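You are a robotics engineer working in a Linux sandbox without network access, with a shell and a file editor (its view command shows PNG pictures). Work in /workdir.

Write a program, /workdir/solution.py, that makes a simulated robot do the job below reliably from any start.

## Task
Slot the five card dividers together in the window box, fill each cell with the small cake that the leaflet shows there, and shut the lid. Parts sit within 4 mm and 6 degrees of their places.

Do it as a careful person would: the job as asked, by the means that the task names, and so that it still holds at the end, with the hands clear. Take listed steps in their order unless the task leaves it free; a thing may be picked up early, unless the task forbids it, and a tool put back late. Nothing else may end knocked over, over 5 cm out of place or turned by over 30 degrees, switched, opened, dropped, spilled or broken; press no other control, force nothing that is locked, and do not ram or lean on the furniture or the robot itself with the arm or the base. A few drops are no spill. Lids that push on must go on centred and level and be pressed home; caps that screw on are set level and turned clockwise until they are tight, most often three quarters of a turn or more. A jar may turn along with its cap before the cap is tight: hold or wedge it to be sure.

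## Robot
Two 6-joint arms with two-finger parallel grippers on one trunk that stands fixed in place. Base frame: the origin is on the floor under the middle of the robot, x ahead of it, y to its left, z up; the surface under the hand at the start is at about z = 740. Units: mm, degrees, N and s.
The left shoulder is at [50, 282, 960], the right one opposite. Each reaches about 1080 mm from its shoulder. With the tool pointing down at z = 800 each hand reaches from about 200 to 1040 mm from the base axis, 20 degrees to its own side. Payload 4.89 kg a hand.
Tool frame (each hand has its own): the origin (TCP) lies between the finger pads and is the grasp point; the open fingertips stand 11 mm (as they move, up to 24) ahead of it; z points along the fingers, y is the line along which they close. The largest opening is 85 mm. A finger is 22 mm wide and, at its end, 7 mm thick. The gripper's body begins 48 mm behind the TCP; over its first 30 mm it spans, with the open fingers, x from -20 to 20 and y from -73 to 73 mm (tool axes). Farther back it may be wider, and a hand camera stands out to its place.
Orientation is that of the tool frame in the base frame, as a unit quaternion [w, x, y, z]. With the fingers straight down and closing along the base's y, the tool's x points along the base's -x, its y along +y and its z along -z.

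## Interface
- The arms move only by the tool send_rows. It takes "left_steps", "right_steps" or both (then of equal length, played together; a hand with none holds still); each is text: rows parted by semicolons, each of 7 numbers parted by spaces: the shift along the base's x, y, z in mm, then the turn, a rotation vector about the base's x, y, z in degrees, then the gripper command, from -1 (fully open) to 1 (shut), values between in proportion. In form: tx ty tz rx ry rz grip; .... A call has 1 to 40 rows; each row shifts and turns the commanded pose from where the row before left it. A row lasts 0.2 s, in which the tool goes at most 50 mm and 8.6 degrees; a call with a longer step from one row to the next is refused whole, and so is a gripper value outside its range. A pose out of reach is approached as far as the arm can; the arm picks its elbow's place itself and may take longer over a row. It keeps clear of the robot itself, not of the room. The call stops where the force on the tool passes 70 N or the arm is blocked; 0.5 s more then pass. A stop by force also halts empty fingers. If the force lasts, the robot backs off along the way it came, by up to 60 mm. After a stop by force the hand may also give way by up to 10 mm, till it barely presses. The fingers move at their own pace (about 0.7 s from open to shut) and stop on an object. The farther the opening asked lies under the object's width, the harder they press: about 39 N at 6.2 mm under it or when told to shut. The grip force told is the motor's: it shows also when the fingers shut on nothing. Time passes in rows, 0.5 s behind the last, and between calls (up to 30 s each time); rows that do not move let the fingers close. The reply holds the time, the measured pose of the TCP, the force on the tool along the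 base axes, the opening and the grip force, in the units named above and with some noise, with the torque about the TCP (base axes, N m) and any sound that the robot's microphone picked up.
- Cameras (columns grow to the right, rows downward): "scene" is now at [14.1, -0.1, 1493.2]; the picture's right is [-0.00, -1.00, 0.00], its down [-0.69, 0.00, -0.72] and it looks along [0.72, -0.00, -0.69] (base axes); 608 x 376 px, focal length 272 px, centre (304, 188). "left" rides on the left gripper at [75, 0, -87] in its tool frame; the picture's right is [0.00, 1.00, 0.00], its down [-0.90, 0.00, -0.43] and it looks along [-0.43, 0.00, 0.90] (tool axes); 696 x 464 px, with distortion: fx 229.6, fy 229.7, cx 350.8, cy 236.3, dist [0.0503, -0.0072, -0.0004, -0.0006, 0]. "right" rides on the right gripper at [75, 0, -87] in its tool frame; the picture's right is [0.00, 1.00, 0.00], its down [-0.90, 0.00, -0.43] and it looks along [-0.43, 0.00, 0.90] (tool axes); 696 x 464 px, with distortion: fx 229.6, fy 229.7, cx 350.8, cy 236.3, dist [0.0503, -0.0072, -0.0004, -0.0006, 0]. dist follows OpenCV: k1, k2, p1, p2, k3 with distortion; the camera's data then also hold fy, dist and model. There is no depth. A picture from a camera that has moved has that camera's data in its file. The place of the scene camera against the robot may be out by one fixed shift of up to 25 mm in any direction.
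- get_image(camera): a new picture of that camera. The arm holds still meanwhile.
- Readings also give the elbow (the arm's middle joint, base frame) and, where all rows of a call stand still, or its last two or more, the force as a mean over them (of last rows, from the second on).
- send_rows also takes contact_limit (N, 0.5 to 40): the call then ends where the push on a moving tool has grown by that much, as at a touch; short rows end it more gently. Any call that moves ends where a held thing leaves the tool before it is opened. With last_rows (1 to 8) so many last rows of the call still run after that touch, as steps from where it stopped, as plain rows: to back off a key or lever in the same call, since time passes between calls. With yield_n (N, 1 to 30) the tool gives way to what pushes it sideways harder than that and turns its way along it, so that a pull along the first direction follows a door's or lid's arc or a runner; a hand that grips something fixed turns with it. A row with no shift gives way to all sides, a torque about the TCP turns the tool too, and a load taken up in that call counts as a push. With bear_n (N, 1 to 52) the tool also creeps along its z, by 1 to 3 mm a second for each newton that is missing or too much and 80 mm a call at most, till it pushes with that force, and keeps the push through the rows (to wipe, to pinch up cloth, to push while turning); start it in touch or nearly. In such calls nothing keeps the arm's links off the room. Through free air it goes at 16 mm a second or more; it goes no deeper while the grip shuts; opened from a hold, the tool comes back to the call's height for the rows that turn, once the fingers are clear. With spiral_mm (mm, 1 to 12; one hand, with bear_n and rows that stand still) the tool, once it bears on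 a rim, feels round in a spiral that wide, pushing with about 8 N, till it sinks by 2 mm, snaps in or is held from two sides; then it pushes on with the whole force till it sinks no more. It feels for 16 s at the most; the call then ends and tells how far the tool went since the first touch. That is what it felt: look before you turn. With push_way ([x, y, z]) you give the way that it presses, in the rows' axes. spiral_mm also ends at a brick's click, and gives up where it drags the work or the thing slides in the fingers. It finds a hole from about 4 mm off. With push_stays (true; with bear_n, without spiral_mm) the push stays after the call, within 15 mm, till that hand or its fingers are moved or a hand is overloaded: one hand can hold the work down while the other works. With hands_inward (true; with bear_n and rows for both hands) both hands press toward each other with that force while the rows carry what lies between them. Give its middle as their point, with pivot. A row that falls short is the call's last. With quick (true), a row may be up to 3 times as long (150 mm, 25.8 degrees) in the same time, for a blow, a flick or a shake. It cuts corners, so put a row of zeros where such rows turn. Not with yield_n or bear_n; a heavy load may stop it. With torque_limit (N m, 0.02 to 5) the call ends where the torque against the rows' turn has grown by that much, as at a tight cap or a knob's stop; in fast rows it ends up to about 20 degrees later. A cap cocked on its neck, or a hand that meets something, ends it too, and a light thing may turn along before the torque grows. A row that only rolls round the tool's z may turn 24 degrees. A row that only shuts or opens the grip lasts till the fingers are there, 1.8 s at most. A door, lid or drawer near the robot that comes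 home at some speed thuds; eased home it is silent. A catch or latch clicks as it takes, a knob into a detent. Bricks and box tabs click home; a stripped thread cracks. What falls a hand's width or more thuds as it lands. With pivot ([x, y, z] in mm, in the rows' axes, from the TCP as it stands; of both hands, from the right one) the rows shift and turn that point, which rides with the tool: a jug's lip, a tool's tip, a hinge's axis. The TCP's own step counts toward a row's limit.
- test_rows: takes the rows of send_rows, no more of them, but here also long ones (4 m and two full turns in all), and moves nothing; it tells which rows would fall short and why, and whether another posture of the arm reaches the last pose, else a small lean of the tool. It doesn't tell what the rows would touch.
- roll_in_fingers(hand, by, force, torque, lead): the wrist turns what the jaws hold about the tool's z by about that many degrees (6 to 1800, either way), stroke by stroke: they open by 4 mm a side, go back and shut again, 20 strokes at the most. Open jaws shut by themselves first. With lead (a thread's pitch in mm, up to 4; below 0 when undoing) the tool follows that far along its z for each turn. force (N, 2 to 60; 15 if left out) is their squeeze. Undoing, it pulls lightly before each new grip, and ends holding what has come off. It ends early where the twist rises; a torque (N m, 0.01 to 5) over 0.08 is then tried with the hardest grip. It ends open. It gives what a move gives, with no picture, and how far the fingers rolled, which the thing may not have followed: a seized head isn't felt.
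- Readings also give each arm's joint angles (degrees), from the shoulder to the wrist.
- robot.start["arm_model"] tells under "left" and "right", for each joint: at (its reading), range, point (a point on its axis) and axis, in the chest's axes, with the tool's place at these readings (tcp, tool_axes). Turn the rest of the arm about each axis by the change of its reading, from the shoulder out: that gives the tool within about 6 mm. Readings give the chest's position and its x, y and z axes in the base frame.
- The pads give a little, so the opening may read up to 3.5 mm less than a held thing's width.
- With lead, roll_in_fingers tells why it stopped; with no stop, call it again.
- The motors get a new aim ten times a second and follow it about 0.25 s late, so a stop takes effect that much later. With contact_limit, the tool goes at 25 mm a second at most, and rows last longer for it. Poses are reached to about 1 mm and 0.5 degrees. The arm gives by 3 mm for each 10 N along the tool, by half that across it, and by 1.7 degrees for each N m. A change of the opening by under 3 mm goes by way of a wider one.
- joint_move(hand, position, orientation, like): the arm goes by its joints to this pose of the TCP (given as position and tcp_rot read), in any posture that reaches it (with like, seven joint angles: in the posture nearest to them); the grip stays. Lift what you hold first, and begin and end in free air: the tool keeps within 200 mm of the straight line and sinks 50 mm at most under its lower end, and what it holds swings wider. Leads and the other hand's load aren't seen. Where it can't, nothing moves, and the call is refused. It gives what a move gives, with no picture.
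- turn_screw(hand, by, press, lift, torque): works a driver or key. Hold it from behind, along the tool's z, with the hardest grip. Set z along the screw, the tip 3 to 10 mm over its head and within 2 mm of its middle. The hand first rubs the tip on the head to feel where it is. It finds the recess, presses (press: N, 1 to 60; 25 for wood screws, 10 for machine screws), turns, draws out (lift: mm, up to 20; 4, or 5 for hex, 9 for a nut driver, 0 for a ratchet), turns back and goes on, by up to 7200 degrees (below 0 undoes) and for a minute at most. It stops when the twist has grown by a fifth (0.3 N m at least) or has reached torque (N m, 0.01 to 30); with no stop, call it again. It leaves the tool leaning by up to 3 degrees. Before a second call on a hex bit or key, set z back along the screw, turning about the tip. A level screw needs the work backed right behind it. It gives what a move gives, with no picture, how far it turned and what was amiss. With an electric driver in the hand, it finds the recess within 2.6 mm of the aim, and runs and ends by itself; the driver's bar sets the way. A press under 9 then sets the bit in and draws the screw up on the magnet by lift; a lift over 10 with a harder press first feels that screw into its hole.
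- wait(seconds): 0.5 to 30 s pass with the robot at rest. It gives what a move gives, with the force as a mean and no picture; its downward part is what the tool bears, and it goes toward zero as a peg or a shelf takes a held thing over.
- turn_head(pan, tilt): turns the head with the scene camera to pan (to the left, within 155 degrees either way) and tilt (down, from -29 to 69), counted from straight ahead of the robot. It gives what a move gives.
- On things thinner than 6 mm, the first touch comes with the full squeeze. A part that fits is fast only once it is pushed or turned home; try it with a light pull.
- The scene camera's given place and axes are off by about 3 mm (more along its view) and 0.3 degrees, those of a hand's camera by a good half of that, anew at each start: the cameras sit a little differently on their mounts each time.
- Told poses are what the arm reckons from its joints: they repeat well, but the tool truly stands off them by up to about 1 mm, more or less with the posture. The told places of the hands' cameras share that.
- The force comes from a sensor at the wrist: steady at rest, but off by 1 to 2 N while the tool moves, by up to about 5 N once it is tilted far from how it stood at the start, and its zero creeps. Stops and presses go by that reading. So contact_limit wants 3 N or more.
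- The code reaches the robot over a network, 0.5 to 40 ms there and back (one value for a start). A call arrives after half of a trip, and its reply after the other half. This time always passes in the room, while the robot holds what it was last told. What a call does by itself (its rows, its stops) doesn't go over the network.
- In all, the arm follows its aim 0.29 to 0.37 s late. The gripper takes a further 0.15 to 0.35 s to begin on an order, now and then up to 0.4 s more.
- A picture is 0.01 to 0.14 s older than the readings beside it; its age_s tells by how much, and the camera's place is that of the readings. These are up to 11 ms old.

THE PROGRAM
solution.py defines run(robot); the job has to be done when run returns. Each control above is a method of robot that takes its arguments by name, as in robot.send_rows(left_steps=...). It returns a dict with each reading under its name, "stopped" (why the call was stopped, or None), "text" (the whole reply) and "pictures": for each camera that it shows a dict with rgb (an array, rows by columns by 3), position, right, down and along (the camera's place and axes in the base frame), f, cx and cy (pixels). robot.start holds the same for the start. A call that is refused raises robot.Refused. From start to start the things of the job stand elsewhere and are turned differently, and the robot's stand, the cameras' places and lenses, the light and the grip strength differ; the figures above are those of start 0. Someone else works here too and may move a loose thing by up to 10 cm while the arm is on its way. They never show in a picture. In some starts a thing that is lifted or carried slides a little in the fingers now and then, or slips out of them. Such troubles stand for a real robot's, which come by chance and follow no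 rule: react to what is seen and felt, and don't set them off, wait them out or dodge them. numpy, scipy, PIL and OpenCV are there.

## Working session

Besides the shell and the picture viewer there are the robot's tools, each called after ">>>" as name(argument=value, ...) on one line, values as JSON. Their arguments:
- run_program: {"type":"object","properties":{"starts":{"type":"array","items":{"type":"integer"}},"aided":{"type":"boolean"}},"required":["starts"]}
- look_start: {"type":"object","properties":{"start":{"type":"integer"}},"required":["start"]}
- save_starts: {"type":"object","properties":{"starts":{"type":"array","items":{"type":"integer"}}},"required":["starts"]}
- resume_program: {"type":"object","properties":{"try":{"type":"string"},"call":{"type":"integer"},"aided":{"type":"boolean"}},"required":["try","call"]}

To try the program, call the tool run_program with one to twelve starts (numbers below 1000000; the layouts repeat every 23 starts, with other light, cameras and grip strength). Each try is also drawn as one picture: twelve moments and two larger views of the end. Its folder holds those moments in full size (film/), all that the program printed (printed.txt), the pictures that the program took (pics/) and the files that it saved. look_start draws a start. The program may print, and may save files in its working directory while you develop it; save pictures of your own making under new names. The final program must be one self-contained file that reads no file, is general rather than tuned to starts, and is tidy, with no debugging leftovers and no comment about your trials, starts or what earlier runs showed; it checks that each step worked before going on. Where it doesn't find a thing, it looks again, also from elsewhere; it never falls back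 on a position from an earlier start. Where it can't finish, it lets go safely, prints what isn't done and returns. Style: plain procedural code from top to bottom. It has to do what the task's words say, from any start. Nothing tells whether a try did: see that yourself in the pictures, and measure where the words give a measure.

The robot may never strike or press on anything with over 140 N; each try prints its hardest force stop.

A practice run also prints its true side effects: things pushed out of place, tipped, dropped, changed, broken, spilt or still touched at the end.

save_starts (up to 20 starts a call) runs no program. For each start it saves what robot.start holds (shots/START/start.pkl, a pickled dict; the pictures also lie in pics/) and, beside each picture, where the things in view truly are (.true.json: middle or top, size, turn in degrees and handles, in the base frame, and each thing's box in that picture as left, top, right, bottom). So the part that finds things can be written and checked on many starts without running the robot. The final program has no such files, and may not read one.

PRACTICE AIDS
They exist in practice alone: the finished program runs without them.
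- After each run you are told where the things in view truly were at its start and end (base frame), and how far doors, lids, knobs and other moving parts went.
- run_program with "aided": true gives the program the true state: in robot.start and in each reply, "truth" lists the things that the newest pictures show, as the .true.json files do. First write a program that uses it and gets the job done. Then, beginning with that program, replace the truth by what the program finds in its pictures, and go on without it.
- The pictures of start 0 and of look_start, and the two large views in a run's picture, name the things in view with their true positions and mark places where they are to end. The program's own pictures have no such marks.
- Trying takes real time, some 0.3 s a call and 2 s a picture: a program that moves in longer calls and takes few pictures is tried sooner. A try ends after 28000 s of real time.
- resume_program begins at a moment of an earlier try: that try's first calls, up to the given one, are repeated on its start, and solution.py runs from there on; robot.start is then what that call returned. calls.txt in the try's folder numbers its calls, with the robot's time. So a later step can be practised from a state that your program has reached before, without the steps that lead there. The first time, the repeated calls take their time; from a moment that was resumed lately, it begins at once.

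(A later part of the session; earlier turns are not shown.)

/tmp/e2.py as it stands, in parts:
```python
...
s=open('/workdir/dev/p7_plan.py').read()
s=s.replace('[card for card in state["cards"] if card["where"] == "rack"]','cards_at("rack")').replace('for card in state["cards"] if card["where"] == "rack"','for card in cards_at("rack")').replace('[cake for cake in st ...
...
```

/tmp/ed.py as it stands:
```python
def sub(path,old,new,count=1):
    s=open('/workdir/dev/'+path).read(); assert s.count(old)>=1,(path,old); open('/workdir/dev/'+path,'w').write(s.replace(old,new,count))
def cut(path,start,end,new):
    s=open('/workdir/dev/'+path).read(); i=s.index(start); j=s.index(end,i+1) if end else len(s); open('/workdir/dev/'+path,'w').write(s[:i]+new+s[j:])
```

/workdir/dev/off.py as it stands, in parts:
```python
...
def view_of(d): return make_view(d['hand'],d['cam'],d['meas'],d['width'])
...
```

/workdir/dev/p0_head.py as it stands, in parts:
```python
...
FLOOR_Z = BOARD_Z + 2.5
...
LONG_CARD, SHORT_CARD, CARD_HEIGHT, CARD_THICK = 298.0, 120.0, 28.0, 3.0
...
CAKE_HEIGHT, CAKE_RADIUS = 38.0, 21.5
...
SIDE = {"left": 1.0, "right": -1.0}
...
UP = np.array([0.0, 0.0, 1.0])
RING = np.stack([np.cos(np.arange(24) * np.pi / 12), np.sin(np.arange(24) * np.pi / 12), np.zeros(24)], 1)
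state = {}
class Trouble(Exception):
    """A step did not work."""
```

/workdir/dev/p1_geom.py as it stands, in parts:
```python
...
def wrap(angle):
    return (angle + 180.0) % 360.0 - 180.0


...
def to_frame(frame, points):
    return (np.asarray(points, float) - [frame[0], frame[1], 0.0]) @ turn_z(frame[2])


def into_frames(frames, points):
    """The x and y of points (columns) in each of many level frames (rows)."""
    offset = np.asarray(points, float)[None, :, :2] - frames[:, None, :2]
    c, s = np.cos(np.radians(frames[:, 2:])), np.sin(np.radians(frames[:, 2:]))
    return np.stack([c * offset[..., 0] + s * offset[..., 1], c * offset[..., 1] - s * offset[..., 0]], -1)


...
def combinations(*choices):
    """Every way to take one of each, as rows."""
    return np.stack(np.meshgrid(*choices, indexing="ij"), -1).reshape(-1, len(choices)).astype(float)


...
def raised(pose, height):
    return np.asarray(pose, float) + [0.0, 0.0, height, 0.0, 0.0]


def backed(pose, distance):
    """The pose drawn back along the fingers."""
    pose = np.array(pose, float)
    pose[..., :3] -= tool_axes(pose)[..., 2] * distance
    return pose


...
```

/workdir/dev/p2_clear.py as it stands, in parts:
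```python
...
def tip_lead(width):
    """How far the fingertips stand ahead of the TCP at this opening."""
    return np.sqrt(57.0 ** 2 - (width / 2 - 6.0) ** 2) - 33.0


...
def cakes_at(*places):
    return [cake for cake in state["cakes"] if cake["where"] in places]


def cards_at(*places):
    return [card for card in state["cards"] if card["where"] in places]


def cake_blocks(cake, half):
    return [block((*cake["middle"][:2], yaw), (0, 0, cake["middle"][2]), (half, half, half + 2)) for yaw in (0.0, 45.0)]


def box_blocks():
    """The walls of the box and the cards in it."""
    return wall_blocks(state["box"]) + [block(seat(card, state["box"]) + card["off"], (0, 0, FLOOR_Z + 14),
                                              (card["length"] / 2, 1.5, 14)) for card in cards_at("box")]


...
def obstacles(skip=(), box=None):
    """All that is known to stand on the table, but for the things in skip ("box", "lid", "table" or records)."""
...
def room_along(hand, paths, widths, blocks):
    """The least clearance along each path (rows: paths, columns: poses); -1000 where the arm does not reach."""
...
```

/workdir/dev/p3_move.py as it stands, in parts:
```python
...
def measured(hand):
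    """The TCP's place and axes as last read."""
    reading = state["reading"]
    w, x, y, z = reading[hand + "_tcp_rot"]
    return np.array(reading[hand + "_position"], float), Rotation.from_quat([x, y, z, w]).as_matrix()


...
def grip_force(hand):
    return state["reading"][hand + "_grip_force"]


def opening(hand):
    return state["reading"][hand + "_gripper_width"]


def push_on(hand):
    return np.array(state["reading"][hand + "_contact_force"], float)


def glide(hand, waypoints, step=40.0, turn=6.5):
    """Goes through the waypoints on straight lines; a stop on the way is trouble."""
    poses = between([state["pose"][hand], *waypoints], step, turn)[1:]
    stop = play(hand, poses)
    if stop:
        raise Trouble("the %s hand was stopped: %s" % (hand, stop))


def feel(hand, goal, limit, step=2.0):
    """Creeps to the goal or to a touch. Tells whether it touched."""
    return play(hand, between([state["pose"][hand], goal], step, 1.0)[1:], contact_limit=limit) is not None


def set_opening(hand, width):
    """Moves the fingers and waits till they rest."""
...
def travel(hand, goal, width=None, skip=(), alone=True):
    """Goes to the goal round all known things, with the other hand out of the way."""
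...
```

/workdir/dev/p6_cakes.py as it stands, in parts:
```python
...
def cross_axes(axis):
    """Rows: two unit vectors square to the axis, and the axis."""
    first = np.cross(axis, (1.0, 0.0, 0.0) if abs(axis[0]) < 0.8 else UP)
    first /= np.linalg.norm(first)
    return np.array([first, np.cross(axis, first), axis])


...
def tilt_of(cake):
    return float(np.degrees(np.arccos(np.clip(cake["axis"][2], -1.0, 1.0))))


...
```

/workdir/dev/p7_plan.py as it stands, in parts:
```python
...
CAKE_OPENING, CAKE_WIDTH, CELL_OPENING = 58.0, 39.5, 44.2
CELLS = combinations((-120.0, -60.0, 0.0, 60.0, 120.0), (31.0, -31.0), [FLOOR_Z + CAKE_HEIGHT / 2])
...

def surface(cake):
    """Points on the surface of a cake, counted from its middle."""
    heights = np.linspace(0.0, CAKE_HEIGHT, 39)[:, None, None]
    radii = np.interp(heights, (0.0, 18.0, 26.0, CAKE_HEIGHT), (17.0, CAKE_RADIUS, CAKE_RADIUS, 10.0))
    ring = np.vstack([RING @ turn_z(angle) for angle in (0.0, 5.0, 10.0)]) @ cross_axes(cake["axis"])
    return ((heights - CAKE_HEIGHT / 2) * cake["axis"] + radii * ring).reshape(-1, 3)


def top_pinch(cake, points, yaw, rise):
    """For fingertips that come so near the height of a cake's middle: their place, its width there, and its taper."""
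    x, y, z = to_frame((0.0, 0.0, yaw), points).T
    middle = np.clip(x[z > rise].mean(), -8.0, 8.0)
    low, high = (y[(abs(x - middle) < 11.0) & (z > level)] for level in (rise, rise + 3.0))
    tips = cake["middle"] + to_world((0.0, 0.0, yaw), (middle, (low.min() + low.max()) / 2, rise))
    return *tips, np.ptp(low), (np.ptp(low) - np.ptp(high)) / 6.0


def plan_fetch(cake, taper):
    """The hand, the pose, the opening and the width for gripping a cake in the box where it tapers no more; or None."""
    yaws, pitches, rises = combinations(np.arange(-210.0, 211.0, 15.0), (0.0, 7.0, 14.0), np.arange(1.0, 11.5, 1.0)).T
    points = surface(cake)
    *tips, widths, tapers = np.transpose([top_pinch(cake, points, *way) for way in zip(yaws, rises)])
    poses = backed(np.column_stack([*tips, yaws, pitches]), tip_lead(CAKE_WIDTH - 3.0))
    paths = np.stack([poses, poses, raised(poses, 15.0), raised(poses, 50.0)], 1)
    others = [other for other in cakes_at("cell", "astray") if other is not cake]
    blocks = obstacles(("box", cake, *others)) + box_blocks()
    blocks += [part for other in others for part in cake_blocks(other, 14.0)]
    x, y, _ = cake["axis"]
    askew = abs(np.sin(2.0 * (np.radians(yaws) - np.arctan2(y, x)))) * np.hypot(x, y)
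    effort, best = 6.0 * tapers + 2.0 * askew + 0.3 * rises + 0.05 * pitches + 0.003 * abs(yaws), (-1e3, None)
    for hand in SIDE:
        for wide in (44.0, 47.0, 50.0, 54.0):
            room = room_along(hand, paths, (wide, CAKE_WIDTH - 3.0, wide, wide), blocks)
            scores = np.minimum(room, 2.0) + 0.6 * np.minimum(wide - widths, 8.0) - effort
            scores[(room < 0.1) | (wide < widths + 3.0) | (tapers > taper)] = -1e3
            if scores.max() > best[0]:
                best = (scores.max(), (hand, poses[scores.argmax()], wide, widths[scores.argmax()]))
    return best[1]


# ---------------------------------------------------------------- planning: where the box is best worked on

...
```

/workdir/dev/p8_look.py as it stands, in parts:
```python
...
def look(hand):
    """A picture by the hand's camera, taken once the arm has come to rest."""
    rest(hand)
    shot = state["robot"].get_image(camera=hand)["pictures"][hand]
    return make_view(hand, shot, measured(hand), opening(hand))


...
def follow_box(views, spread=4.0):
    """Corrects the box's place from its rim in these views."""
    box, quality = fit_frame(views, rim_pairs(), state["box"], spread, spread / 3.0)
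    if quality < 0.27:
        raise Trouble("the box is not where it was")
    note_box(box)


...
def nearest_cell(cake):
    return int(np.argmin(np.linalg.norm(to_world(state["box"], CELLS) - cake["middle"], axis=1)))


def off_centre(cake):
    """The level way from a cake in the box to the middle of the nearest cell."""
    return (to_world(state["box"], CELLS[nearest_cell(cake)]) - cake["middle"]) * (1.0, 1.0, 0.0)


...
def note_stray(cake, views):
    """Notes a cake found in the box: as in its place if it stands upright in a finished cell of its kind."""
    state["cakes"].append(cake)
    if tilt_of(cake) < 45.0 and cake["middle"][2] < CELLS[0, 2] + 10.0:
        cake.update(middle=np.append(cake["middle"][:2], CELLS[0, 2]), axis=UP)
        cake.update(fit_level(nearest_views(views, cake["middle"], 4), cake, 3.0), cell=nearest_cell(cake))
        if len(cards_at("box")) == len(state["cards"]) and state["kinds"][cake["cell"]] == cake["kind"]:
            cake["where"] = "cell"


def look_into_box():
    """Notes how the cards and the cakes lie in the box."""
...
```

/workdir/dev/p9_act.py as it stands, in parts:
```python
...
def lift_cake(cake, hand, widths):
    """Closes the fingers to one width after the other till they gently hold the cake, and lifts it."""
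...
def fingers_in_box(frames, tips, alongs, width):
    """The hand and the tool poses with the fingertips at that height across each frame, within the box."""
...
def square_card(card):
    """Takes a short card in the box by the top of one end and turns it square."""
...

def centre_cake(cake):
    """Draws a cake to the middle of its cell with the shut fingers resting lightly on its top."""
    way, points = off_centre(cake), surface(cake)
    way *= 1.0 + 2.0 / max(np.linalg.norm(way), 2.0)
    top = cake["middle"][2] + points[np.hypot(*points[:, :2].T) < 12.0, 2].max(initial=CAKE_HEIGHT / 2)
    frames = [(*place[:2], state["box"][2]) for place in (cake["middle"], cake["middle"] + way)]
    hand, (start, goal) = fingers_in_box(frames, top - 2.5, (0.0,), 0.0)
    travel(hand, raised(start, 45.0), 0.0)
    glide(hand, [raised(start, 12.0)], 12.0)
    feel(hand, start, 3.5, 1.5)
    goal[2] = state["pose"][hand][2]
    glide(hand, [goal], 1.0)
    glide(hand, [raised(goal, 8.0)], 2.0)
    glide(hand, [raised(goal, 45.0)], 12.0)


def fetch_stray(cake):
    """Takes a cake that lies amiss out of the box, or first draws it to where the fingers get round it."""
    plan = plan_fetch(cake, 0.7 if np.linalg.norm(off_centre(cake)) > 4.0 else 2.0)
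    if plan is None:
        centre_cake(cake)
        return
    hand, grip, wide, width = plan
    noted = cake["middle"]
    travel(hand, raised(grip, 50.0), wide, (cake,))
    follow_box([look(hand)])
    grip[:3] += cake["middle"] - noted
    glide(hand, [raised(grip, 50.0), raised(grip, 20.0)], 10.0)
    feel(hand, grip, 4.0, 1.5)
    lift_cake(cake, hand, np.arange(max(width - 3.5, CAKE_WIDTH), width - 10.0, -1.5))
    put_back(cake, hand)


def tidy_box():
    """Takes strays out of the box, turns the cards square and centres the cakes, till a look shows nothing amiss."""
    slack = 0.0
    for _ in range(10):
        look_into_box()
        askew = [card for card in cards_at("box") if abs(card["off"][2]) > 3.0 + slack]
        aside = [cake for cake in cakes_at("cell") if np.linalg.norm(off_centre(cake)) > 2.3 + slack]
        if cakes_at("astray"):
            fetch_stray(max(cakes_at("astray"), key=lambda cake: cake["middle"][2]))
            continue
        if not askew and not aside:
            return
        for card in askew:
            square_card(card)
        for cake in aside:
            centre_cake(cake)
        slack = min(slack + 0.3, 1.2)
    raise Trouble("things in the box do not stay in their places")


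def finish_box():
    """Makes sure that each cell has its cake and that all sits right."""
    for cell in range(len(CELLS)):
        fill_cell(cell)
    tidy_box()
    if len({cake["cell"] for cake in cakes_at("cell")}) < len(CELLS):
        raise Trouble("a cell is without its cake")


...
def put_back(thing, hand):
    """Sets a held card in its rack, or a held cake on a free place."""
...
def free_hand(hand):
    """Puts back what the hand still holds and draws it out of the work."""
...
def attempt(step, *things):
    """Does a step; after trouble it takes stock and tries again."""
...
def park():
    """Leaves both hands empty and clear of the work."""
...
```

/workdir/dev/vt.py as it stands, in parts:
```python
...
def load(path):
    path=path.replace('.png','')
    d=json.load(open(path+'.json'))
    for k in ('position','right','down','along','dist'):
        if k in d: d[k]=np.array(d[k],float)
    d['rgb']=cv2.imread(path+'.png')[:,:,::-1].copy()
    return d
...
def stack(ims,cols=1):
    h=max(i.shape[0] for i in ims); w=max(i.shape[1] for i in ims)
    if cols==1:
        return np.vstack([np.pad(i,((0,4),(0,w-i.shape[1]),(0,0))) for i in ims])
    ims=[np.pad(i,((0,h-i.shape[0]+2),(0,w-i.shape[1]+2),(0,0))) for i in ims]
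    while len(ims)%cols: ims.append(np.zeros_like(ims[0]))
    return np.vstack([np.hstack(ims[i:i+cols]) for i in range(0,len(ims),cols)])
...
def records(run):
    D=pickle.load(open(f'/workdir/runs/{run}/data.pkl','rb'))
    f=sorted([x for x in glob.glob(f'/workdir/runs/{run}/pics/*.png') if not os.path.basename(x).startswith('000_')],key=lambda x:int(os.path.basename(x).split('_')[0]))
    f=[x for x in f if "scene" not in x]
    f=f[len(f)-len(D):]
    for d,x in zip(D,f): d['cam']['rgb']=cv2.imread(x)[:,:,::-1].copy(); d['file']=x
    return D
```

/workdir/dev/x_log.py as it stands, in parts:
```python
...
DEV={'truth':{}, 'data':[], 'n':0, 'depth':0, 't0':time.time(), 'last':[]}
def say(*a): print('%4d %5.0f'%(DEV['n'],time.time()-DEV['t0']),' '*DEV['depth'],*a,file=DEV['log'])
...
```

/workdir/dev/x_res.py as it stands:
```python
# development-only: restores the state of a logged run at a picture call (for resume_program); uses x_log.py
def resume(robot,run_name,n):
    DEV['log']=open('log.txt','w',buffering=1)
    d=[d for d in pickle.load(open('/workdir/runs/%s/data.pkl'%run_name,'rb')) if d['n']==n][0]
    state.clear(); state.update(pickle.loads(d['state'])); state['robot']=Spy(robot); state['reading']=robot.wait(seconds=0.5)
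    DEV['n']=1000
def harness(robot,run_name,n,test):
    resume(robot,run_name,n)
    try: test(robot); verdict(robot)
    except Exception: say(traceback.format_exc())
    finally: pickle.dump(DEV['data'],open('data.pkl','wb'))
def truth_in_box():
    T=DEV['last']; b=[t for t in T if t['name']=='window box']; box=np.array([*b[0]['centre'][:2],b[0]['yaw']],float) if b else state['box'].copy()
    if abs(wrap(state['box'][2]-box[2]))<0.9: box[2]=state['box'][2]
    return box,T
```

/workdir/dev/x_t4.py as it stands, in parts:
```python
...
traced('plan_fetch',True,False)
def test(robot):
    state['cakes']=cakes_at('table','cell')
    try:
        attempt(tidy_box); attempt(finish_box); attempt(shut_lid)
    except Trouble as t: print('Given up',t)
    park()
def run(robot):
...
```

>>> resume_program(try="031_start141", call=572, aided=true)

```text
start 141: the program ran to its end; ended at 2994 s after 1330 calls; force stops 0; side effects: none; picture: runs/033_start141/film.png
truly, at the start (base frame, mm): window box middle [840.0, -5.0, 775.0], turned -93.0 degrees; long divider middle [788.0, -210.0, 766.0], turned 0.0 degrees; short divider middle [713.0, -248.0, 766.0], turned 0.0 degrees; short divider middle [713.0, -286.0, 766.0], turned 0.0 degrees; short divider middle [713.0, -324.0, 766.0], turned 0.0 degrees; short divider middle [713.0, -362.0, 766.0], turned 0.0 degrees; steamed cake middle [685.0, 225.0, 771.0], turned 98.0 degrees; steamed cake middle [686.0, 154.0, 771.0], turned 170.0 degrees; sesame ball middle [974.0, -270.0, 759.0], turned -90.0 degrees; sesame ball middle [716.0, 71.0, 771.0], turned 33.0 degrees; coconut cake middle [657.0, 364.0, 759.0], turned -69.0 degrees; coconut cake middle [660.0, -61.0, 771.0], turned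 -111.0 degrees; chocolate cake middle [844.0, 293.0, 771.0], turned -16.0 degrees; chocolate cake middle [944.0, 249.0, 771.0], turned -148.0 degrees; yam cake middle [991.0, -369.0, 759.0], turned 108.0 degrees; yam cake middle [677.0, -422.0, 759.0], turned 6.0 degrees
truly, at the end (base frame, mm): window box middle [801.0, -6.0, 775.0], turned -112.0 degrees; long divider middle [801.0, -6.0, 769.0], turned 68.0 degrees; short divider middle [835.0, 78.0, 769.0], turned -22.0 degrees; short divider middle [812.0, 22.0, 769.0], turned -23.0 degrees; short divider middle [790.0, -33.0, 769.0], turned -30.0 degrees; short divider middle [767.0, -89.0, 769.0], turned -30.0 degrees; steamed cake middle [876.0, 99.0, 776.0], turned 94.0 degrees; steamed cake middle [818.0, 117.0, 774.0], turned -106.0 degrees; sesame ball middle [852.0, 38.0, 774.0], turned -65.0 degrees; sesame ball middle [794.0, 59.0, 774.0], turned 27.0 degrees; coconut cake middle [774.0, 5.0, 774.0], turned -17.0 degrees; coconut cake middle [831.0, -17.0, 774.0], turned -103.0 degrees; chocolate cake middle [799.0, -82.0, 776.0], turned 14.0 degrees; chocolate cake middle [655.0, 159.0, 773.0], turned 152.0 degrees; yam cake middle [737.0, -100.0, 774.0], turned 129.0 degrees; yam cake middle [785.0, -130.0, 774.0], turned -58.0 degrees
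Trouble: the left hand was stopped: stopped in row 3 (left hand): the held thing left the tool; the commanded pose is now the measured one
Trouble: the left hand was stopped: stopped in row 3 (left hand): the held thing left the tool; the commanded pose is now the measured one
Trouble: the left hand was stopped: stopped in row 3 (left hand): the held thing left the tool; the commanded pose is now the measured one
Trouble: the left hand was stopped: stopped in row 3 (left hand): the held thing left the tool; the commanded pose is now the measured one
Trouble: the left hand was stopped: stopped in row 3 (left hand): the held thing left the tool; the commanded pose is now the measured one
Trouble: the left hand was stopped: stopped in row 3 (left hand): the held thing left the tool; the commanded pose is now the measured one
Trouble: the left hand was stopped: stopped in row 3 (left hand): the held thing left the tool; the commanded pose is now the measured one
Trouble: things in the box do not stay in their places
Given up things in the box do not stay in their places
```

```bash
cd /workdir; grep -v "fit_frame\|fit_level\|note_card" runs/033_start141/log.txt | sed 's/; the commanded pose is now the measured one//' | cut -c1-330 | head -90
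```

```text
1020   682  TRUTH sh-90(y-0 t3) sh-30(y-0 t3) sh30(y-10 t0) sh90(y-6 t1) ste0(-7,-10,2 t91) ste1(1,-1,0 t0) ses2(1,-1,0 t0) ses3(3,-1,0 t0) coc5(2,1,0 t0) coc4(-0,0,0 t0) cho6(8,-4,2 t76) cho7(-6,-9,2 t76) yam9(-8,7,0 t0) yam8(2,2,0 t0)
1020   682  SEEN  ses3(3,-0,0 t0) yam8(1,1,0 t0) ses2(0,0,0 t0) ste1(-0,-1,0 t0) coc4(-0,1,0 t0) ste0(-8,-12,3 t85 astray) coc5(1,1,0 t0) cho7(-7,-9,3 t78 astray) cho6(8,-3,3 t78 astray) yam9(-8,8,0 t0) -0 0 -0 -10 -5
1020   682  fetch_stray <chocolate [801.6 -79.8 776.6] t78 q0.83 astray>
1020   684   = plan_fetch [left, [803.1 -80.8 806.3 -30.    0. ], 50.00, 41.02] 
1025   694   rows left [802.5 -80.7 806.3] F [ 0.1 -0.1  0.1] w 50.4 g 0.1 
1043   710    rows left [803.  -81.  814.8] F [-0.5 -0.1  0.1] w 36.5 g 0.0 STOP stopped in row 3 (left hand): the held thing left the tool
1043   710  take_stock
1043   710   free_hand left
1048   712    INHAND chocolate cake [-0.5  0.5  8.8] tilt 76
1049   713    put_cake <chocolate [801.  -79.8 776.6] t78 q0.83 hand> left [653.  136.9 803.6 -30.    0. ]
1052   717     rows left [652.8 137.1 803.3] F [ 0.2 -0.3  0.2] w 36.5 g 0.0 
1055   719   free_hand right
1056   719   look_round
1081   741    = note_cakes False 
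            <sesame [795.8  58.3 773.5] t0 q0.87 cell>
            <yam [ 784.9 -131.1  773.5] t0 q0.84 cell>
            <sesame [854.   36.4 773.5] t0 q0.92 cell>
            <steamed [819.6 116.5 773.5] t0 q0.77 cell>
            <coconut [831.4 -18.4 773.5] t0 q0.73 cell>
            <coconut [774.6   4.3 773.5] t0 q0.74 cell>
            <yam [ 737.3 -100.4  773.5] t0 q0.79 cell>
1119   781    = note_cakes False 
            <sesame [795.6  58.  773.5] t0 q0.87 cell>
            <yam [ 784.9 -131.4  773.5] t0 q0.84 cell>
            <sesame [853.8  36.1 773.5] t0 q0.92 cell>
            <steamed [819.3 116.2 773.5] t0 q0.77 cell>
            <coconut [831.2 -18.7 773.5] t0 q0.73 cell>
            <coconut [774.5   4.  773.5] t0 q0.74 cell>
            <yam [ 737.3 -100.7  773.5] t0 q0.79 cell>
1140   812   TRUTH sh-91(y-0 t3) sh-31(y-0 t3) sh29(y-10 t0) sh89(y-6 t1) ste0(-8,-10,2 t91) ste1(0,-1,0 t0) ses2(-0,-1,0 t0) ses3(2,-1,0 t0) coc5(1,1,0 t0) coc4(-1,-0,0 t0) cho6(8,-3,2 t76) cho7(-7,-10,2 t76) yam9(-9,7,0 t0) yam8(1,2,0 t0)
1140   812   SEEN  ses3(3,-0,0 t0) yam8(1,2,0 t0) ses2(-0,0,0 t0) ste1(-0,-1,0 t0) coc4(-1,1,0 t0) coc5(1,1,0 t0) yam9(-8,8,0 t0) ste0(-8,-12,3 t84 astray) cho7(-6,-10,3 t79 astray) cho6(8,-3,3 t77 astray) 0 0 -0 -10 -5
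1140   812   fetch_stray <chocolate [801.2 -80.4 776.4] t78 q0.84 astray>
1140   814    = plan_fetch [left, [802.7 -81.6 806.1 -30.    0. ], 50.00, 40.90] 
1145   821    rows left [802.9 -82.  806.3] F [ 0.1 -0.4  0.4] w 50.4 g 0.1 
1163   836     rows left [802.3 -81.2 814.6] F [-0.1 -0.2  0.6] w 36.5 g 0.0 STOP stopped in row 3 (left hand): the held thing left the tool
1163   836  take_stock
1163   836   free_hand left
1168   838    INHAND chocolate cake [-0.7 -0.3  8.8] tilt 76
1169   839    put_cake <chocolate [800.8 -80.4 776.4] t78 q0.84 hand> left [653.  136.9 803.6 -30.    0. ]
1172   843     rows left [653.2 136.8 803.4] F [ 0.2 -0.3  0.8] w 36.5 g 0.0 
1175   844   free_hand right
1176   845   look_round
1201   867    = note_cakes False 
            <sesame [795.4  58.6 773.5] t0 q0.87 cell>
            <yam [ 785.1 -131.   773.5] t0 q0.84 cell>
            <sesame [854.2  36.7 773.5] t0 q0.92 cell>
            <steamed [819.3 116.7 773.5] t0 q0.77 cell>
            <coconut [831.5 -18.3 773.5] t0 q0.73 cell>
            <coconut [774.6   4.2 773.5] t0 q0.74 cell>
            <yam [ 737.3 -100.6  773.5] t0 q0.79 cell>
1239   903    = note_cakes False 
            <sesame [795.5  58.2 773.5] t0 q0.87 cell>
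            <yam [ 785.2 -131.3  773.5] t0 q0.84 cell>
            <sesame [854.3  36.3 773.5] t0 q0.92 cell>
            <steamed [819.4 116.4 773.5] t0 q0.77 cell>
            <coconut [831.5 -18.6 773.5] t0 q0.73 cell>
            <coconut [774.6   3.9 773.5] t0 q0.74 cell>
            <yam [ 737.3 -100.9  773.5] t0 q0.79 cell>
1260   944   TRUTH sh-91(y-0 t3) sh-31(y-0 t3) sh29(y-10 t0) sh89(y-6 t1) ste0(-8,-10,2 t91) ste1(0,-1,0 t0) ses2(-0,-1,0 t0) ses3(2,-1,0 t0) coc5(1,1,0 t0) coc4(-1,-0,0 t0) cho6(9,-4,2 t76) cho7(-7,-10,2 t76) yam9(-9,7,0 t0) yam8(1,1,0 t0)
1260   944   SEEN  ses3(3,-0,0 t0) yam8(1,2,0 t0) ses2(0,0,0 t0) ste1(-0,-1,0 t0) coc4(-0,1,0 t0) coc5(1,1,0 t0) yam9(-8,8,0 t0) ste0(-8,-12,3 t85 astray) cho7(-7,-9,3 t78 astray) cho6(10,-4,3 t78 astray) 0 0 -0 -10 -5
1260   944   fetch_stray <steamed [869.7 104.  776.6] t86 q0.65 astray>
1260   945    = plan_fetch [left, [870.9 103.5 807.3  60.    0. ], 50.00, 41.06] 
1265   954    rows left [870.6 102.8 808. ] F [ 0.6 -0.1  0.6] w 50.4 g 0.1 
1283   974    = lift_cake None w 36.5 g 0.0
1284   974    put_cake <steamed [869.7 103.7 776.6] t86 q0.65 hand> left [718.6 269.6 804.9  60.    0. ]
1287   978     rows left [719.1 269.  804.8] F [ 0.3 -0.3  0.2] w 36.5 g 0.1 
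1309  1008   TRUTH sh-91(y-0 t3) sh-30(y-0 t3) sh29(y-9 t0) sh89(y-6 t1) ste0(-8,-9,2 t95) ste1(1,-0,0 t0) ses2(0,1,0 t0) ses3(3,-0,0 t0) coc5(1,1,0 t0) coc4(-0,0,0 t0) cho6(9,-4,2 t76) cho7(-6,-10,2 t76) yam9(-9,8,0 t0) yam8(1,2,0 t0)
1309  1008   SEEN  ses3(3,-0,0 t0) yam8(1,1,0 t0) ses2(0,1,0 t0) ste1(-0,-1,0 t0) coc4(-0,1,0 t0) coc5(1,2,0 t0) yam9(-8,8,0 t0) cho7(-6,-9,3 t78 astray) cho6(10,-4,3 t77 astray) -0 0 -0 -10 -5
1309  1008   fetch_stray <chocolate [744.  -40.1 776.5] t79 q0.85 astray>
1309  1010    = plan_fetch [left, [743.1 -41.5 805.2 -30.    0. ], 50.00, 40.84] 
1314  1018    rows left [742.6 -41.7 805.3] F [ 0.2 -0.6  0.2] w 50.4 g 0.0 
1324  1029     rows left [743.  -41.8 820.1] F [ 1.1 -0.1 -0.5] w 40.8 g 0.1 STOP stopped in row 3 (left hand): the held thing left the tool
1324  1029  take_stock
1324  1029   free_hand left
1329  1031    INHAND chocolate cake [-0.8 -1.1 15.1] tilt 76
1331  1033   free_hand right
1332  1033   look_round
1357  1056    = note_cakes False 
            <sesame [794.6  58.7 773.5] t0 q0.87 cell>
            <yam [ 784.9 -130.6  773.5] t0 q0.84 cell>
            <sesame [853.5  36.9 773.5] t0 q0.92 cell>
            <steamed [818.4 116.7 773.5] t0 q0.77 cell>
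            <coconut [830.8 -18.1 773.5] t0 q0.73 cell>
            <coconut [773.9   4.2 773.5] t0 q0.74 cell>
            <yam [ 736.9 -100.6  773.5] t0 q0.79 cell>
1395  1095    = note_cakes False 
            <sesame [794.5  58.5 773.5] t0 q0.87 cell>
            <yam [ 784.9 -130.8  773.5] t0 q0.84 cell>
            <sesame [853.5  36.7 773.5] t0 q0.92 cell>
            <steamed [818.4 116.6 773.5] t0 q0.77 cell>
```

```bash
cd /workdir; grep -E "TRUTH|fetch_stray|plan_fetch|rows|lift_cake|centre|square|INHAND|VERD" runs/033_start141/log.txt | sed 's/; the commanded pose is now the measured one//; s/sh-9.*sh30\|sh-9.*sh29//; s/ste1.*cho6/cho6/' | cut -c1-200 | tail -n +24 | head -90
```

```text
1314  1018    rows left [742.6 -41.7 805.3] F [ 0.2 -0.6  0.2] w 50.4 g 0.0 
1324  1029     rows left [743.  -41.8 820.1] F [ 1.1 -0.1 -0.5] w 40.8 g 0.1 STOP stopped in row 3 (left hand): the held thing left the tool
1329  1031    INHAND chocolate cake [-0.8 -1.1 15.1] tilt 76
1416  1125   TRUTH (y-9 t0) sh89(y-6 t1) ste0(-8,-10,2 t95) cho6(9,-3,2 t76) cho7(-4,-9,2 t76) yam9(-9,8,0 t0) yam8(1,2,0 t0)
1416  1125   fetch_stray <chocolate [800.2 -80.8 776.5] t78 q0.83 astray>
1416  1127    = plan_fetch [left, [801.8 -81.9 806.2 -30.    0. ], 50.00, 40.84] 
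1421  1135    rows left [801.5 -81.8 807.1] F [0.1 0.  0.6] w 49.6 g 0.1 
1444  1155     rows left [802.1 -81.7 814.2] F [ 0.5 -0.3  0. ] w 34.7 g 0.2 STOP stopped in row 3 (left hand): the held thing left the tool
1449  1158    INHAND chocolate cake [ 0.3 -0.3  8.8] tilt 76
1453  1163     rows left [653.2 136.4 803.7] F [ 0.1 -0.3  0.1] w 34.7 g 0.0 
1543  1257   TRUTH (y-9 t0) sh89(y-6 t0) ste0(-8,-10,2 t95) cho6(10,-4,2 t76) cho7(-4,-9,2 t76) yam9(-9,8,0 t0) yam8(1,2,0 t0)
1543  1257   fetch_stray <chocolate [800.  -81.3 776.9] t78 q0.84 astray>
1543  1259    = plan_fetch [left, [801.6 -82.4 806.5 -30.    0. ], 50.00, 40.82] 
1548  1266    rows left [801.6 -82.7 806.9] F [ 0.5 -0.1  0.3] w 50.4 g 0.0 
1567  1280     rows left [801.6 -82.9 807. ] F [0.  0.  0.5] w 35.5 g 0.1 STOP stopped in row 1 (left hand): the held thing left the tool
1578  1291     rows left [801.6 -82.6 817.3] F [ 0.6 -0.5 -0.3] w 33.3 g 0.0 STOP stopped in row 3 (left hand): the held thing left the tool
1583  1294    INHAND chocolate cake [-0.3 -0.  12.1] tilt 76
1587  1298     rows left [653.9 135.9 803.6] F [ 0.5 -0.2  0.6] w 33.3 g 0.1 
1676  1395   TRUTH (y-9 t1) sh90(y-7 t0) ste0(-8,-9,2 t95) cho6(11,-4,2 t76) cho7(-5,-9,2 t76) yam9(-9,8,0 t0) yam8(1,2,0 t0)
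1676  1395   fetch_stray <chocolate [799.7 -82.3 776.4] t79 q0.83 astray>
1676  1397    = plan_fetch [left, [801.1 -83.3 806.1 -30.    0. ], 47.00, 40.85] 
1681  1405    rows left [801.4 -83.2 806.7] F [ 0.5 -0.3  0.7] w 47.2 g 0.0 
1705  1422    = lift_cake None w 35.2 g 0.0
1709  1425     rows left [653.2 136.6 803.3] F [ 0.1 -0.5  0.5] w 35.2 g 0.1 
1731  1453   TRUTH (y-9 t1) sh90(y-7 t0) ste0(-8,-10,2 t95) cho6(11,-4,2 t76) cho7(-4,-9,2 t76) yam9(-9,8,0 t0) yam8(1,2,0 t0)
1731  1453   fetch_stray <chocolate [743.5 -41.9 776.5] t79 q0.85 astray>
1731  1455    = plan_fetch [left, [742.6 -43.3 805.1 -30.    0. ], 54.00, 40.60] 
1736  1464    rows left [742.4 -44.  805.3] F [ 0.2 -0.5  0.6] w 54.4 g 0.1 
1743  1474     rows left [742.4 -43.9 805. ] F [ 0.  -0.6  0.8] w 38.1 g 0.2 STOP stopped in row 1 (left hand): the held thing left the tool
1749  1481    = lift_cake None w 38.1 g 0.1
1753  1487     rows left [715.7 268.7 802.8] F [ 0.4 -0.6  0.8] w 37.6 g 0.2 
1775  1517   TRUTH (y-9 t1) sh90(y-7 t0) ste0(-8,-10,2 t95) cho6(11,-4,2 t76) cho7(-4,-8,2 t76) yam9(-9,8,0 t0) yam8(1,2,0 t0)
1775  1517   fetch_stray <steamed [868.5 104.2 776. ] t90 q0.65 astray>
1775  1518    = plan_fetch [left, [868.9 104.  805.7  75.    0. ], 50.00, 40.12] 
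1781  1528    rows left [868.5 104.5 806.1] F [ 0.1 -0.1  0.3] w 50.4 g 0.1 
1798  1549     rows left [868.6 104.  813.2] F [ 0.3 -0.3  0.2] w 36.5 g 0.0 STOP stopped in row 3 (left hand): the held thing left the tool
1803  1552    INHAND steamed cake [ 2.  -0.2  7.6] tilt 94
1807  1557     rows left [871.9 270.  804.2] F [ 0.6 -0.5  0.6] w 36.5 g 0.1 
1898  1669   TRUTH (y-9 t0) sh90(y-8 t0) ste0(-5,-10,2 t94) cho6(11,-4,2 t76) cho7(-4,-9,2 t76) yam9(-9,8,0 t0) yam8(1,1,0 t0)
1898  1669   fetch_stray <chocolate [742.3 -43.7 776.4] t81 q0.84 astray>
1898  1670    = plan_fetch [left, [741.4 -45.1 807.1 -30.    0. ], 50.00, 39.36] 
1903  1678    rows left [741.8 -45.2 807. ] F [-0.1 -0.6  0.2] w 50.4 g 0.0 
1925  1698    = lift_cake None w 34.7 g 1.3
1929  1705     rows left [650.4 158.3 805.5] F [ 0.3 -0.2  0.6] w 34.7 g 1.4 
1951  1736   TRUTH (y-9 t0) sh90(y-8 t0) ste0(-5,-10,2 t94) cho6(11,-4,2 t76) yam9(-9,8,0 t0) yam8(1,1,0 t0)
1951  1736   fetch_stray <steamed [866.2 102.5 775.5] t88 q0.65 astray>
1951  1737    = plan_fetch [left, [866.7 102.4 806.2  75.    0. ], 47.00, 38.42] 
1957  1747    rows left [866.9 101.6 806.3] F [ 0.5 -0.3  0.2] w 47.2 g 0.1 
1979  1770     rows left [866.5 101.9 817.3] F [ 0.3 -0.5  0.1] w 34.4 g 0.0 STOP stopped in row 3 (left hand): the held thing left the tool
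1984  1774    INHAND steamed cake [  0.1 -10.4  10.3] tilt 76
1988  1780     rows left [718.3 291.4 804.5] F [ 0.5 -0.3 -0.1] w 34.4 g 0.0 
2077  1891   TRUTH (y-8 t0) sh90(y-8 t0) ste0(-6,-1,2 t76) cho6(11,-4,2 t76) yam9(-9,7,0 t0) yam8(1,1,0 t0)
2077  1891   fetch_stray <steamed [875.3  99.3 777.2] t77 q0.79 astray>
2077  1892    = plan_fetch None 
2077  1892    centre_cake <steamed [875.3  99.3 777.2] t77 q0.79 astray>
2081  1902     rows left [875.5  98.7 820.9] F [ 0.1 -0.4  1. ] w 0.0 g 24.9 
2104  1940   TRUTH (y-8 t0) sh90(y-8 t0) ste0(-6,-1,2 t76) cho6(11,-4,2 t76) yam9(-9,7,0 t0) yam8(1,1,0 t0)
2104  1940   fetch_stray <steamed [875.4  99.3 777.4] t77 q0.78 astray>
2104  1941    = plan_fetch None 
2104  1941    centre_cake <steamed [875.4  99.3 777.4] t77 q0.78 astray>
2107  1953     rows left [875.7  98.9 820.8] F [ 0.3 -0.4  0.1] w 0.0 g 24.0 
2130  1988   TRUTH (y-8 t0) sh90(y-8 t0) ste0(-6,-1,2 t76) cho6(11,-4,2 t76) yam9(-9,7,0 t0) yam8(1,1,0 t0)
2130  1988   fetch_stray <steamed [875.5  99.2 776.9] t78 q0.79 astray>
2130  1989    = plan_fetch None 
2130  1989    centre_cake <steamed [875.5  99.2 776.9] t78 q0.79 astray>
2134  1999     rows left [875.7  98.7 820.9] F [ 0.2 -0.6  1.6] w 0.0 g 25.2 
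2158  2032   TRUTH (y-8 t0) sh90(y-8 t0) ste0(-6,-1,2 t76) cho6(11,-4,2 t76) yam9(-9,7,0 t0) yam8(1,1,0 t0)
2158  2032   fetch_stray <steamed [875.2  99.2 777.6] t77 q0.79 astray>
2158  2033    = plan_fetch None 
2158  2033    centre_cake <steamed [875.2  99.2 777.6] t77 q0.79 astray>
2161  2041     rows left [875.1  98.8 821.8] F [ 0.  -0.4  0.3] w 0.0 g 23.9 
2185  2073   TRUTH (y-8 t0) sh90(y-8 t0) ste0(-6,-1,2 t76) cho6(11,-4,2 t76) yam9(-9,7,0 t0) yam8(1,1,0 t0)
2185  2073   fetch_stray <steamed [875.5  99.3 777.1] t78 q0.79 astray>
2185  2073    = plan_fetch None 
2185  2073    centre_cake <steamed [875.5  99.3 777.1] t78 q0.79 astray>
2188  2082     rows left [875.8  99.2 820.9] F [ 0.  -0.5  1.2] w 0.0 g 24.7 
2211  2116   TRUTH (y-8 t0) sh90(y-8 t0) ste0(-6,-1,2 t76) cho6(11,-4,2 t76) yam9(-9,7,0 t0) yam8(1,1,0 t0)
2211  2116   fetch_stray <steamed [875.6  99.3 776.4] t77 q0.79 astray>
2211  2116    = plan_fetch None 
2211  2116    centre_cake <steamed [875.6  99.3 776.4] t77 q0.79 astray>
2215  2125     rows left [875.5  99.1 820.7] F [ 0.2 -0.2  0.4] w 0.0 g 22.9 
2239  2161   TRUTH (y-8 t0) sh90(y-8 t0) ste0(-6,-1,2 t76) cho6(11,-4,2 t76) yam9(-9,7,0 t0) yam8(1,1,0 t0)
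2239  2161   fetch_stray <steamed [876.   99.3 776.6] t78 q0.78 astray>
2239  2162    = plan_fetch None 
2239  2162    centre_cake <steamed [876.   99.3 776.6] t78 q0.78 astray>
2243  2171     rows left [876.1  99.2 820.9] F [-0.3 -0.1  2.2] w 0.0 g 18.2 
2267  2207   TRUTH (y-8 t0) sh90(y-8 t0) ste0(-6,-1,2 t76) cho6(11,-4,2 t76) yam9(-9,7,0 t0) yam8(1,1,0 t0)
2267  2207   fetch_stray <steamed [875.7  99.1 777.6] t77 q0.79 astray>
2267  2208    = plan_fetch None 
2267  2208    centre_cake <steamed [875.7  99.1 777.6] t77 q0.79 astray>
```

```bash
cd /workdir; python3 - <<'E'
exec(open('/tmp/ed.py').read())
cut('p7_plan.py','def top_pinch(','# ---------------------------------------------------------------- planning: where the box','''def plan_fetch(cake):
    """For a cake in the box: the hand, the grip, and the openings above the cards and down between them; or None."""
    way = off_centre(cake) / max(np.linalg.norm(off_centre(cake)), 4.0)
    parts, yaws, pitches, rises = combinations((0.0, 2.0, 4.0), np.arange(-210.0, 211.0, 7.5), (0.0, 8.0), (0.0, 3.0)).T
    tips = cake["middle"] + parts[:, None] * way + (rises + 2.0 * (tilt_of(cake) < 10.0))[:, None] * UP
    poses = backed(np.column_stack([tips, yaws, pitches]), tip_lead(CAKE_WIDTH))
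    local = into_frames(np.column_stack([tips[:, :2], yaws]), cake["middle"] + surface(cake))
    across = np.where(abs(local[..., 0]) < 11.0, local[..., 1], 0.0)
    widths, aside = np.ptp(across, axis=1), abs(across.max(1) + across.min(1))
    others = [other for other in cakes_at("cell", "astray") if other is not cake]
    blocks = obstacles(("box", cake, *others)) + box_blocks()
    blocks += [part for other in others for part in cake_blocks(other, 14.0)]
    high = poses + np.maximum(FLOOR_Z + CARD_HEIGHT + 2.0 - tips[:, 2:], 0.0) * [0, 0, 1, 0, 0]
    effort, best = 0.5 * rises + 0.5 * widths + 0.2 * aside + 0.1 * pitches + 0.003 * abs(yaws), (-1e3, None)
    for hand in SIDE:
        for wide, narrow in ((54.0, 54.0), (54.0, 46.0), (54.0, 41.0), (49.0, 41.0), (45.0, 41.0), (41.0, 41.0)):
            room = room_along(hand, np.stack([poses, high, raised(poses, 50.0)], 1), (narrow, wide, wide), blocks)
            scores = 2.0 * np.minimum(room, 2.0) + 0.4 * np.minimum(wide - widths - aside, 6.0) + 0.1 * narrow - effort
            scores[(room < 0.1) | (wide < widths + aside - 5.0) | (narrow < widths - 4.0)] = -1e3
            if scores.max() > best[0]:
                best = (scores.max(), (hand, poses[scores.argmax()], high[scores.argmax()], wide, narrow))
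    return best[1]


''')
cut('p7_plan.py','def surface(cake):','def plan_fetch','''def surface(cake):
    """Points on the surface of a cake, counted from its middle."""
    heights = np.linspace(0.0, CAKE_HEIGHT, 20)[:, None, None]
    radii = np.interp(heights, (0.0, 18.0, 24.0, CAKE_HEIGHT), (17.0, CAKE_RADIUS, CAKE_RADIUS, 9.0))
    return ((heights - CAKE_HEIGHT / 2) * cake["axis"] + radii * (RING @ cross_axes(cake["axis"]))).reshape(-1, 3)


''')
cut('p9_act.py','def centre_cake','def tidy_box','''def centre_cake(cake):
    """Draws a cake to the middle of its cell with the shut fingers resting lightly on its top."""
    way, points = off_centre(cake), surface(cake)
    rolling = np.cross(cake["axis"], UP)
    way += rolling * (way @ rolling)
    way *= 1.0 + 2.0 / max(np.linalg.norm(way), 2.0)
    top = cake["middle"][2] + points[np.hypot(*points[:, :2].T) < 12.0, 2].max(initial=CAKE_HEIGHT / 2)
    frames = [(*place[:2], state["box"][2]) for place in (cake["middle"], cake["middle"] + way)]
    hand, (start, goal) = fingers_in_box(frames, top - 3.0, (0.0,), 0.0)
    travel(hand, raised(start, 45.0), 0.0)
    glide(hand, [raised(start, 12.0)], 12.0)
    feel(hand, start, 3.5, 1.5)
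    goal[2] = state["pose"][hand][2]
    glide(hand, [goal], 1.5)
    glide(hand, [raised(goal, 8.0)], 2.0)
    glide(hand, [raised(goal, 45.0)], 12.0)


def fetch_stray(cake):
    """Takes a cake that lies amiss out of the box, or first draws it to where the fingers get round it."""
    plan = plan_fetch(cake)
    if plan is None:
        centre_cake(cake)
        return
    hand, grip, high, wide, narrow = plan
    noted = cake["middle"]
    travel(hand, raised(grip, 50.0), wide, (cake,))
    follow_box([look(hand)])
    shift = np.append(cake["middle"] - noted, (0.0, 0.0))
    glide(hand, [raised(grip + shift, 50.0), raised(high + shift, 16.0)], 10.0)
    feel(hand, high + shift, 4.0, 1.5)
    set_opening(hand, narrow)
    feel(hand, grip + shift, 4.0, 1.0)
    lift_cake(cake, hand, CAKE_WIDTH - 1.5 * np.arange(5.0))
    put_back(cake, hand)


''')
sub('p8_look.py','''    state["cakes"].append(cake)
    if tilt_of(cake) < 45.0 and cake["middle"][2] < CELLS[0, 2] + 10.0:
        cake.update(middle=np.append(cake["middle"][:2], CELLS[0, 2]), axis=UP)
''','''    state["cakes"].append(cake)
    if cake["middle"][2] > CELLS[0, 2] + 8.0:
        return
    cake["middle"][2] = CELLS[0, 2] + 2.0
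    if tilt_of(cake) < 45.0:
        cake.update(middle=cake["middle"] - 2.0 * UP, axis=UP)
''')
E
cat > dev/e_fetch.py <<'E'
exec(open('/workdir/dev/off.py').read())
import os
runs=sys.argv[1:] or [r for r in sorted(os.listdir('/workdir/runs')) if r[:3] in ('031','032')]
for run in runs:
    f='/tmp/st_%s.pkl'%run
    if not os.path.exists(f):
        D=[d for d in vt.records(run) if 'box_views' in d['tag']]
        S=D[-6:]; state.clear(); state.update(pickle.loads(S[0]['state']))
        V=[view_of(d) for d in S]
        it=iter([V[:1],V[1:2],V[2:3],V[3:]]); views_of=lambda *a: next(it)
        look_into_box(); pickle.dump(dict(state),open(f,'wb'))
    state.clear(); state.update(pickle.load(open(f,'rb'))); print(run,[round(c['off'][2]) for c in state['cards']])
    def show(c):
        p=plan_fetch(c)
        return None if p is None else '%s yaw %.0f pitch %.0f tips %.1f wide %.0f %.0f'%(p[0][0],wrap(p[1][3]-state['box'][2]),p[1][4],p[1][2]-tip_lead(39.5),p[3],p[4])
    for c in cakes_at('astray'):
        t0=time.time(); a=show(c); l=to_frame(state['box'],c['middle']); m=c['middle']; c['middle']=m+off_centre(c)+[1,1,0]; b=show(c); c['middle']=m
        print('   ',str(c['kind'])[:3],'t%.0f'%tilt_of(c),'axis %.0f'%wrap(np.degrees(np.arctan2(*c['axis'][1::-1]))-state['box'][2]),'cell',nearest_cell(c),(l-CELLS[nearest_cell(c)]).round(0),'%.1fs'%(time.time()-t0),a,'|',b)
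E
time python3 dev/e_fetch.py
```

```text
031_start141 [0, 0, 0, -10, -5]
    ste t84 axis -87 cell 0 [ -8. -12.   2.] 1.5s l yaw 90 pitch 0 tips 778.5 wide 54 54 | l yaw 135 pitch 8 tips 775.3 wide 49 41
    cho t80 axis 167 cell 7 [ -6. -10.   2.] 4.2s l yaw 173 pitch 0 tips 775.5 wide 54 54 | l yaw -45 pitch 8 tips 775.3 wide 54 46
    cho t78 axis -91 cell 6 [ 8. -3.  2.] 3.3s None | None
031_start142 [0, 0, 12, 4, -12]
    cho t135 axis -12 cell 6 [10.  8.  2.] 4.1s l yaw 107 pitch 0 tips 778.5 wide 54 41 | l yaw 137 pitch 8 tips 775.3 wide 49 41
032_start147 [0, 0, -3, 2, -12]
    coc t74 axis 77 cell 5 [ 7. -7.  2.] 4.3s l yaw 177 pitch 0 tips 775.5 wide 54 54 | l yaw 50 pitch 0 tips 775.5 wide 49 41
    cho t80 axis 179 cell 6 [12.  8.  2.] 3.4s None | l yaw 87 pitch 0 tips 778.5 wide 54 41
    cho t95 axis -180 cell 7 [-8. -9.  2.] 3.7s l yaw 177 pitch 0 tips 775.5 wide 54 54 | l yaw -40 pitch 8 tips 775.3 wide 49 41
    yam t136 axis -180 cell 9 [-16.  -9.   2.] 4.0s l yaw 177 pitch 0 tips 775.5 wide 54 54 | l yaw -48 pitch 8 tips 775.3 wide 54 46
032_start149 [0, 0, -1, 0, 1]
032_start151 [0, 1, -12, -7, 7]
    ste t71 axis -85 cell 1 [ 3. -1.  2.] 3.9s l yaw 51 pitch 0 tips 775.5 wide 41 41 | l yaw -137 pitch 8 tips 775.3 wide 54 46
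    cho t78 axis 82 cell 7 [-9.  2.  2.] 5.4s l yaw -137 pitch 8 tips 778.3 wide 54 41 | l yaw 66 pitch 0 tips 775.5 wide 54 41
    Non t137 axis 82 cell 2 [16.  8.  2.] 3.9s None | l yaw 51 pitch 0 tips 775.5 wide 49 41
032_start157 [0, 8, -8, -8, 0]
    ste t70 axis -93 cell 1 [8. 6. 2.] 3.6s l yaw 48 pitch 8 tips 775.3 wide 54 41 | l yaw 131 pitch 8 tips 775.3 wide 49 41
    ses t99 axis 173 cell 2 [6. 9. 2.] 4.4s l yaw 78 pitch 0 tips 778.5 wide 54 41 | l yaw 78 pitch 0 tips 778.5 wide 54 46
    cho t136 axis 115 cell 7 [5. 8. 2.] 3.8s None | l yaw -49 pitch 8 tips 775.3 wide 54 41
032_start159 [0, -13, -3, 6, -1]
    ses t80 axis -95 cell 3 [-13.   1.   2.] 4.1s r yaw 129 pitch 8 tips 775.3 wide 54 46 | None
    coc t75 axis -167 cell 5 [8. 8. 2.] 4.5s l yaw -81 pitch 0 tips 775.5 wide 54 54 | l yaw -81 pitch 0 tips 778.5 wide 54 41
    yam t78 axis 178 cell 9 [ 6. -8.  2.] 2.0s r yaw 2 pitch 0 tips 775.5 wide 54 54 | l yaw -43 pitch 8 tips 775.3 wide 49 41
    Non t135 axis -11 cell 7 [ 6. -5.  2.] 2.6s l yaw -43 pitch 8 tips 775.3 wide 45 41 | r yaw -43 pitch 0 tips 775.5 wide 49 41
032_start160 [0, 0, -12, -11, 9]
    ses t79 axis 164 cell 2 [12. -9.  2.] 3.3s l yaw 79 pitch 0 tips 775.5 wide 54 54 | l yaw 57 pitch 0 tips 775.5 wide 54 41
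    coc t78 axis 168 cell 4 [12. -9.  2.] 3.1s None | l yaw 64 pitch 0 tips 775.5 wide 54 54
    cho t79 axis 100 cell 6 [-2. -8.  2.] 2.2s None | None
    yam t84 axis -16 cell 8 [-12.   1.   2.] 2.2s None | l yaw 64 pitch 8 tips 775.3 wide 41 41
032_start163 [0, -6, 8, 12, 13]
    ste t93 axis 88 cell 0 [-3. 10.  2.] 1.6s None | l yaw 135 pitch 8 tips 775.3 wide 54 46
    ses t78 axis 96 cell 3 [-9. -7.  2.] 4.9s l yaw -180 pitch 0 tips 775.5 wide 54 54 | l yaw 120 pitch 0 tips 775.5 wide 54 41
    coc t77 axis 9 cell 5 [-1. -7.  2.] 4.2s l yaw -180 pitch 0 tips 775.5 wide 54 54 | l yaw 98 pitch 0 tips 775.5 wide 54 54
    cho t77 axis -165 cell 7 [13.  9.  2.] 4.2s None | l yaw 105 pitch 0 tips 778.5 wide 54 54
032_start164 [0, 11, 11, 0, -1]
    ste t136 axis 15 cell 1 [ 15. -10.   2.] 2.2s l yaw -174 pitch 0 tips 775.5 wide 54 54 | l yaw -137 pitch 8 tips 775.3 wide 49 41
    ses t119 axis 35 cell 3 [16.  7.  2.] 3.6s None | l yaw 36 pitch 0 tips 775.5 wide 45 41
    yam t79 axis -83 cell 9 [-6.  4.  2.] 5.0s l yaw 133 pitch 0 tips 775.5 wide 54 41 | l yaw -47 pitch 8 tips 775.3 wide 54 46
real	3m13.406s
user	3m10.172s
sys	0m0.815s
```

```bash
cd /workdir; python3 - <<'E'
exec(open('/tmp/ed.py').read())
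sub('p7_plan.py','''    for hand in SIDE:
        for wide, narrow in ((54.0, 54.0), (54.0, 46.0), (54.0, 41.0), (49.0, 41.0), (45.0, 41.0), (41.0, 41.0)):
            room = room_along(hand, np.stack([poses, high, raised(poses, 50.0)], 1), (narrow, wide, wide), blocks)
''','''    paths = np.stack([poses, poses, high, raised(poses, 50.0)], 1)
    for hand in SIDE:
        for wide, narrow in ((54.0, 54.0), (54.0, 46.0), (54.0, 41.0), (49.0, 41.0), (45.0, 41.0), (41.0, 41.0)):
            room = room_along(hand, paths, (CAKE_WIDTH, narrow, wide, wide), blocks)
''')
cut('p9_act.py','def fetch_stray','    hand, grip, high','''def fetch_stray(cake):
    """Takes a cake that lies amiss out of the box and sets it on the table. Tells whether the fingers fit round it."""
    plan = plan_fetch(cake)
    if plan is None:
        return False
''')
sub('p9_act.py','''    put_back(cake, hand)


def tidy_box''','''    put_back(cake, hand)
    return True


def tidy_box''')
cut('p9_act.py','    slack = 0.0\n','def finish_box','''    slack = 0.0
    for _ in range(8):
        look_into_box()
        strays = sorted(cakes_at("astray"), key=lambda cake: -cake["middle"][2])
        if any(fetch_stray(cake) for cake in strays):
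            continue
        askew = [card for card in cards_at("box") if abs(card["off"][2]) > 3.0 + slack]
        aside = [cake for cake in cakes_at("cell") if np.linalg.norm(off_centre(cake)) > 2.3 + slack]
        if not strays and not askew and not aside:
            return
        for cake in strays + aside:
            centre_cake(cake)
        for card in askew:
            square_card(card)
        slack = min(slack + 0.3, 1.2)
    raise Trouble("things in the box do not stay in their places")


''')
sub('x_t4.py','''def test(robot):
    state['cakes']=cakes_at('table','cell')
    try:
        attempt(tidy_box); attempt(finish_box); attempt(shut_lid)
    except Trouble as t: print('Given up',t)
    park()''','''_so=set_opening
def set_opening(hand,width):
    _so(hand,width)
    if 25<width<47: say('open %.1f -> %.1f g %.1f z %.1f F'%(width,opening(hand),grip_force(hand),measured(hand)[0][2]-tip_lead(opening(hand))),push_on(hand))
_sq=squeeze
def squeeze(hand):
    r=_sq(hand); say('squeeze %.2f'%r); return r
def test(robot):
    state['cakes']=cakes_at('table','cell')
    for _ in range(2):
        try: tidy_box(); break
        except Trouble as t:
            print(t)
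            for h in SIDE: free_hand(h)
        if DEV['n']>1300: break''')
E
python3 dev/build.py x_log.py x_res.py x_t4.py
```

```text
(no output)
```

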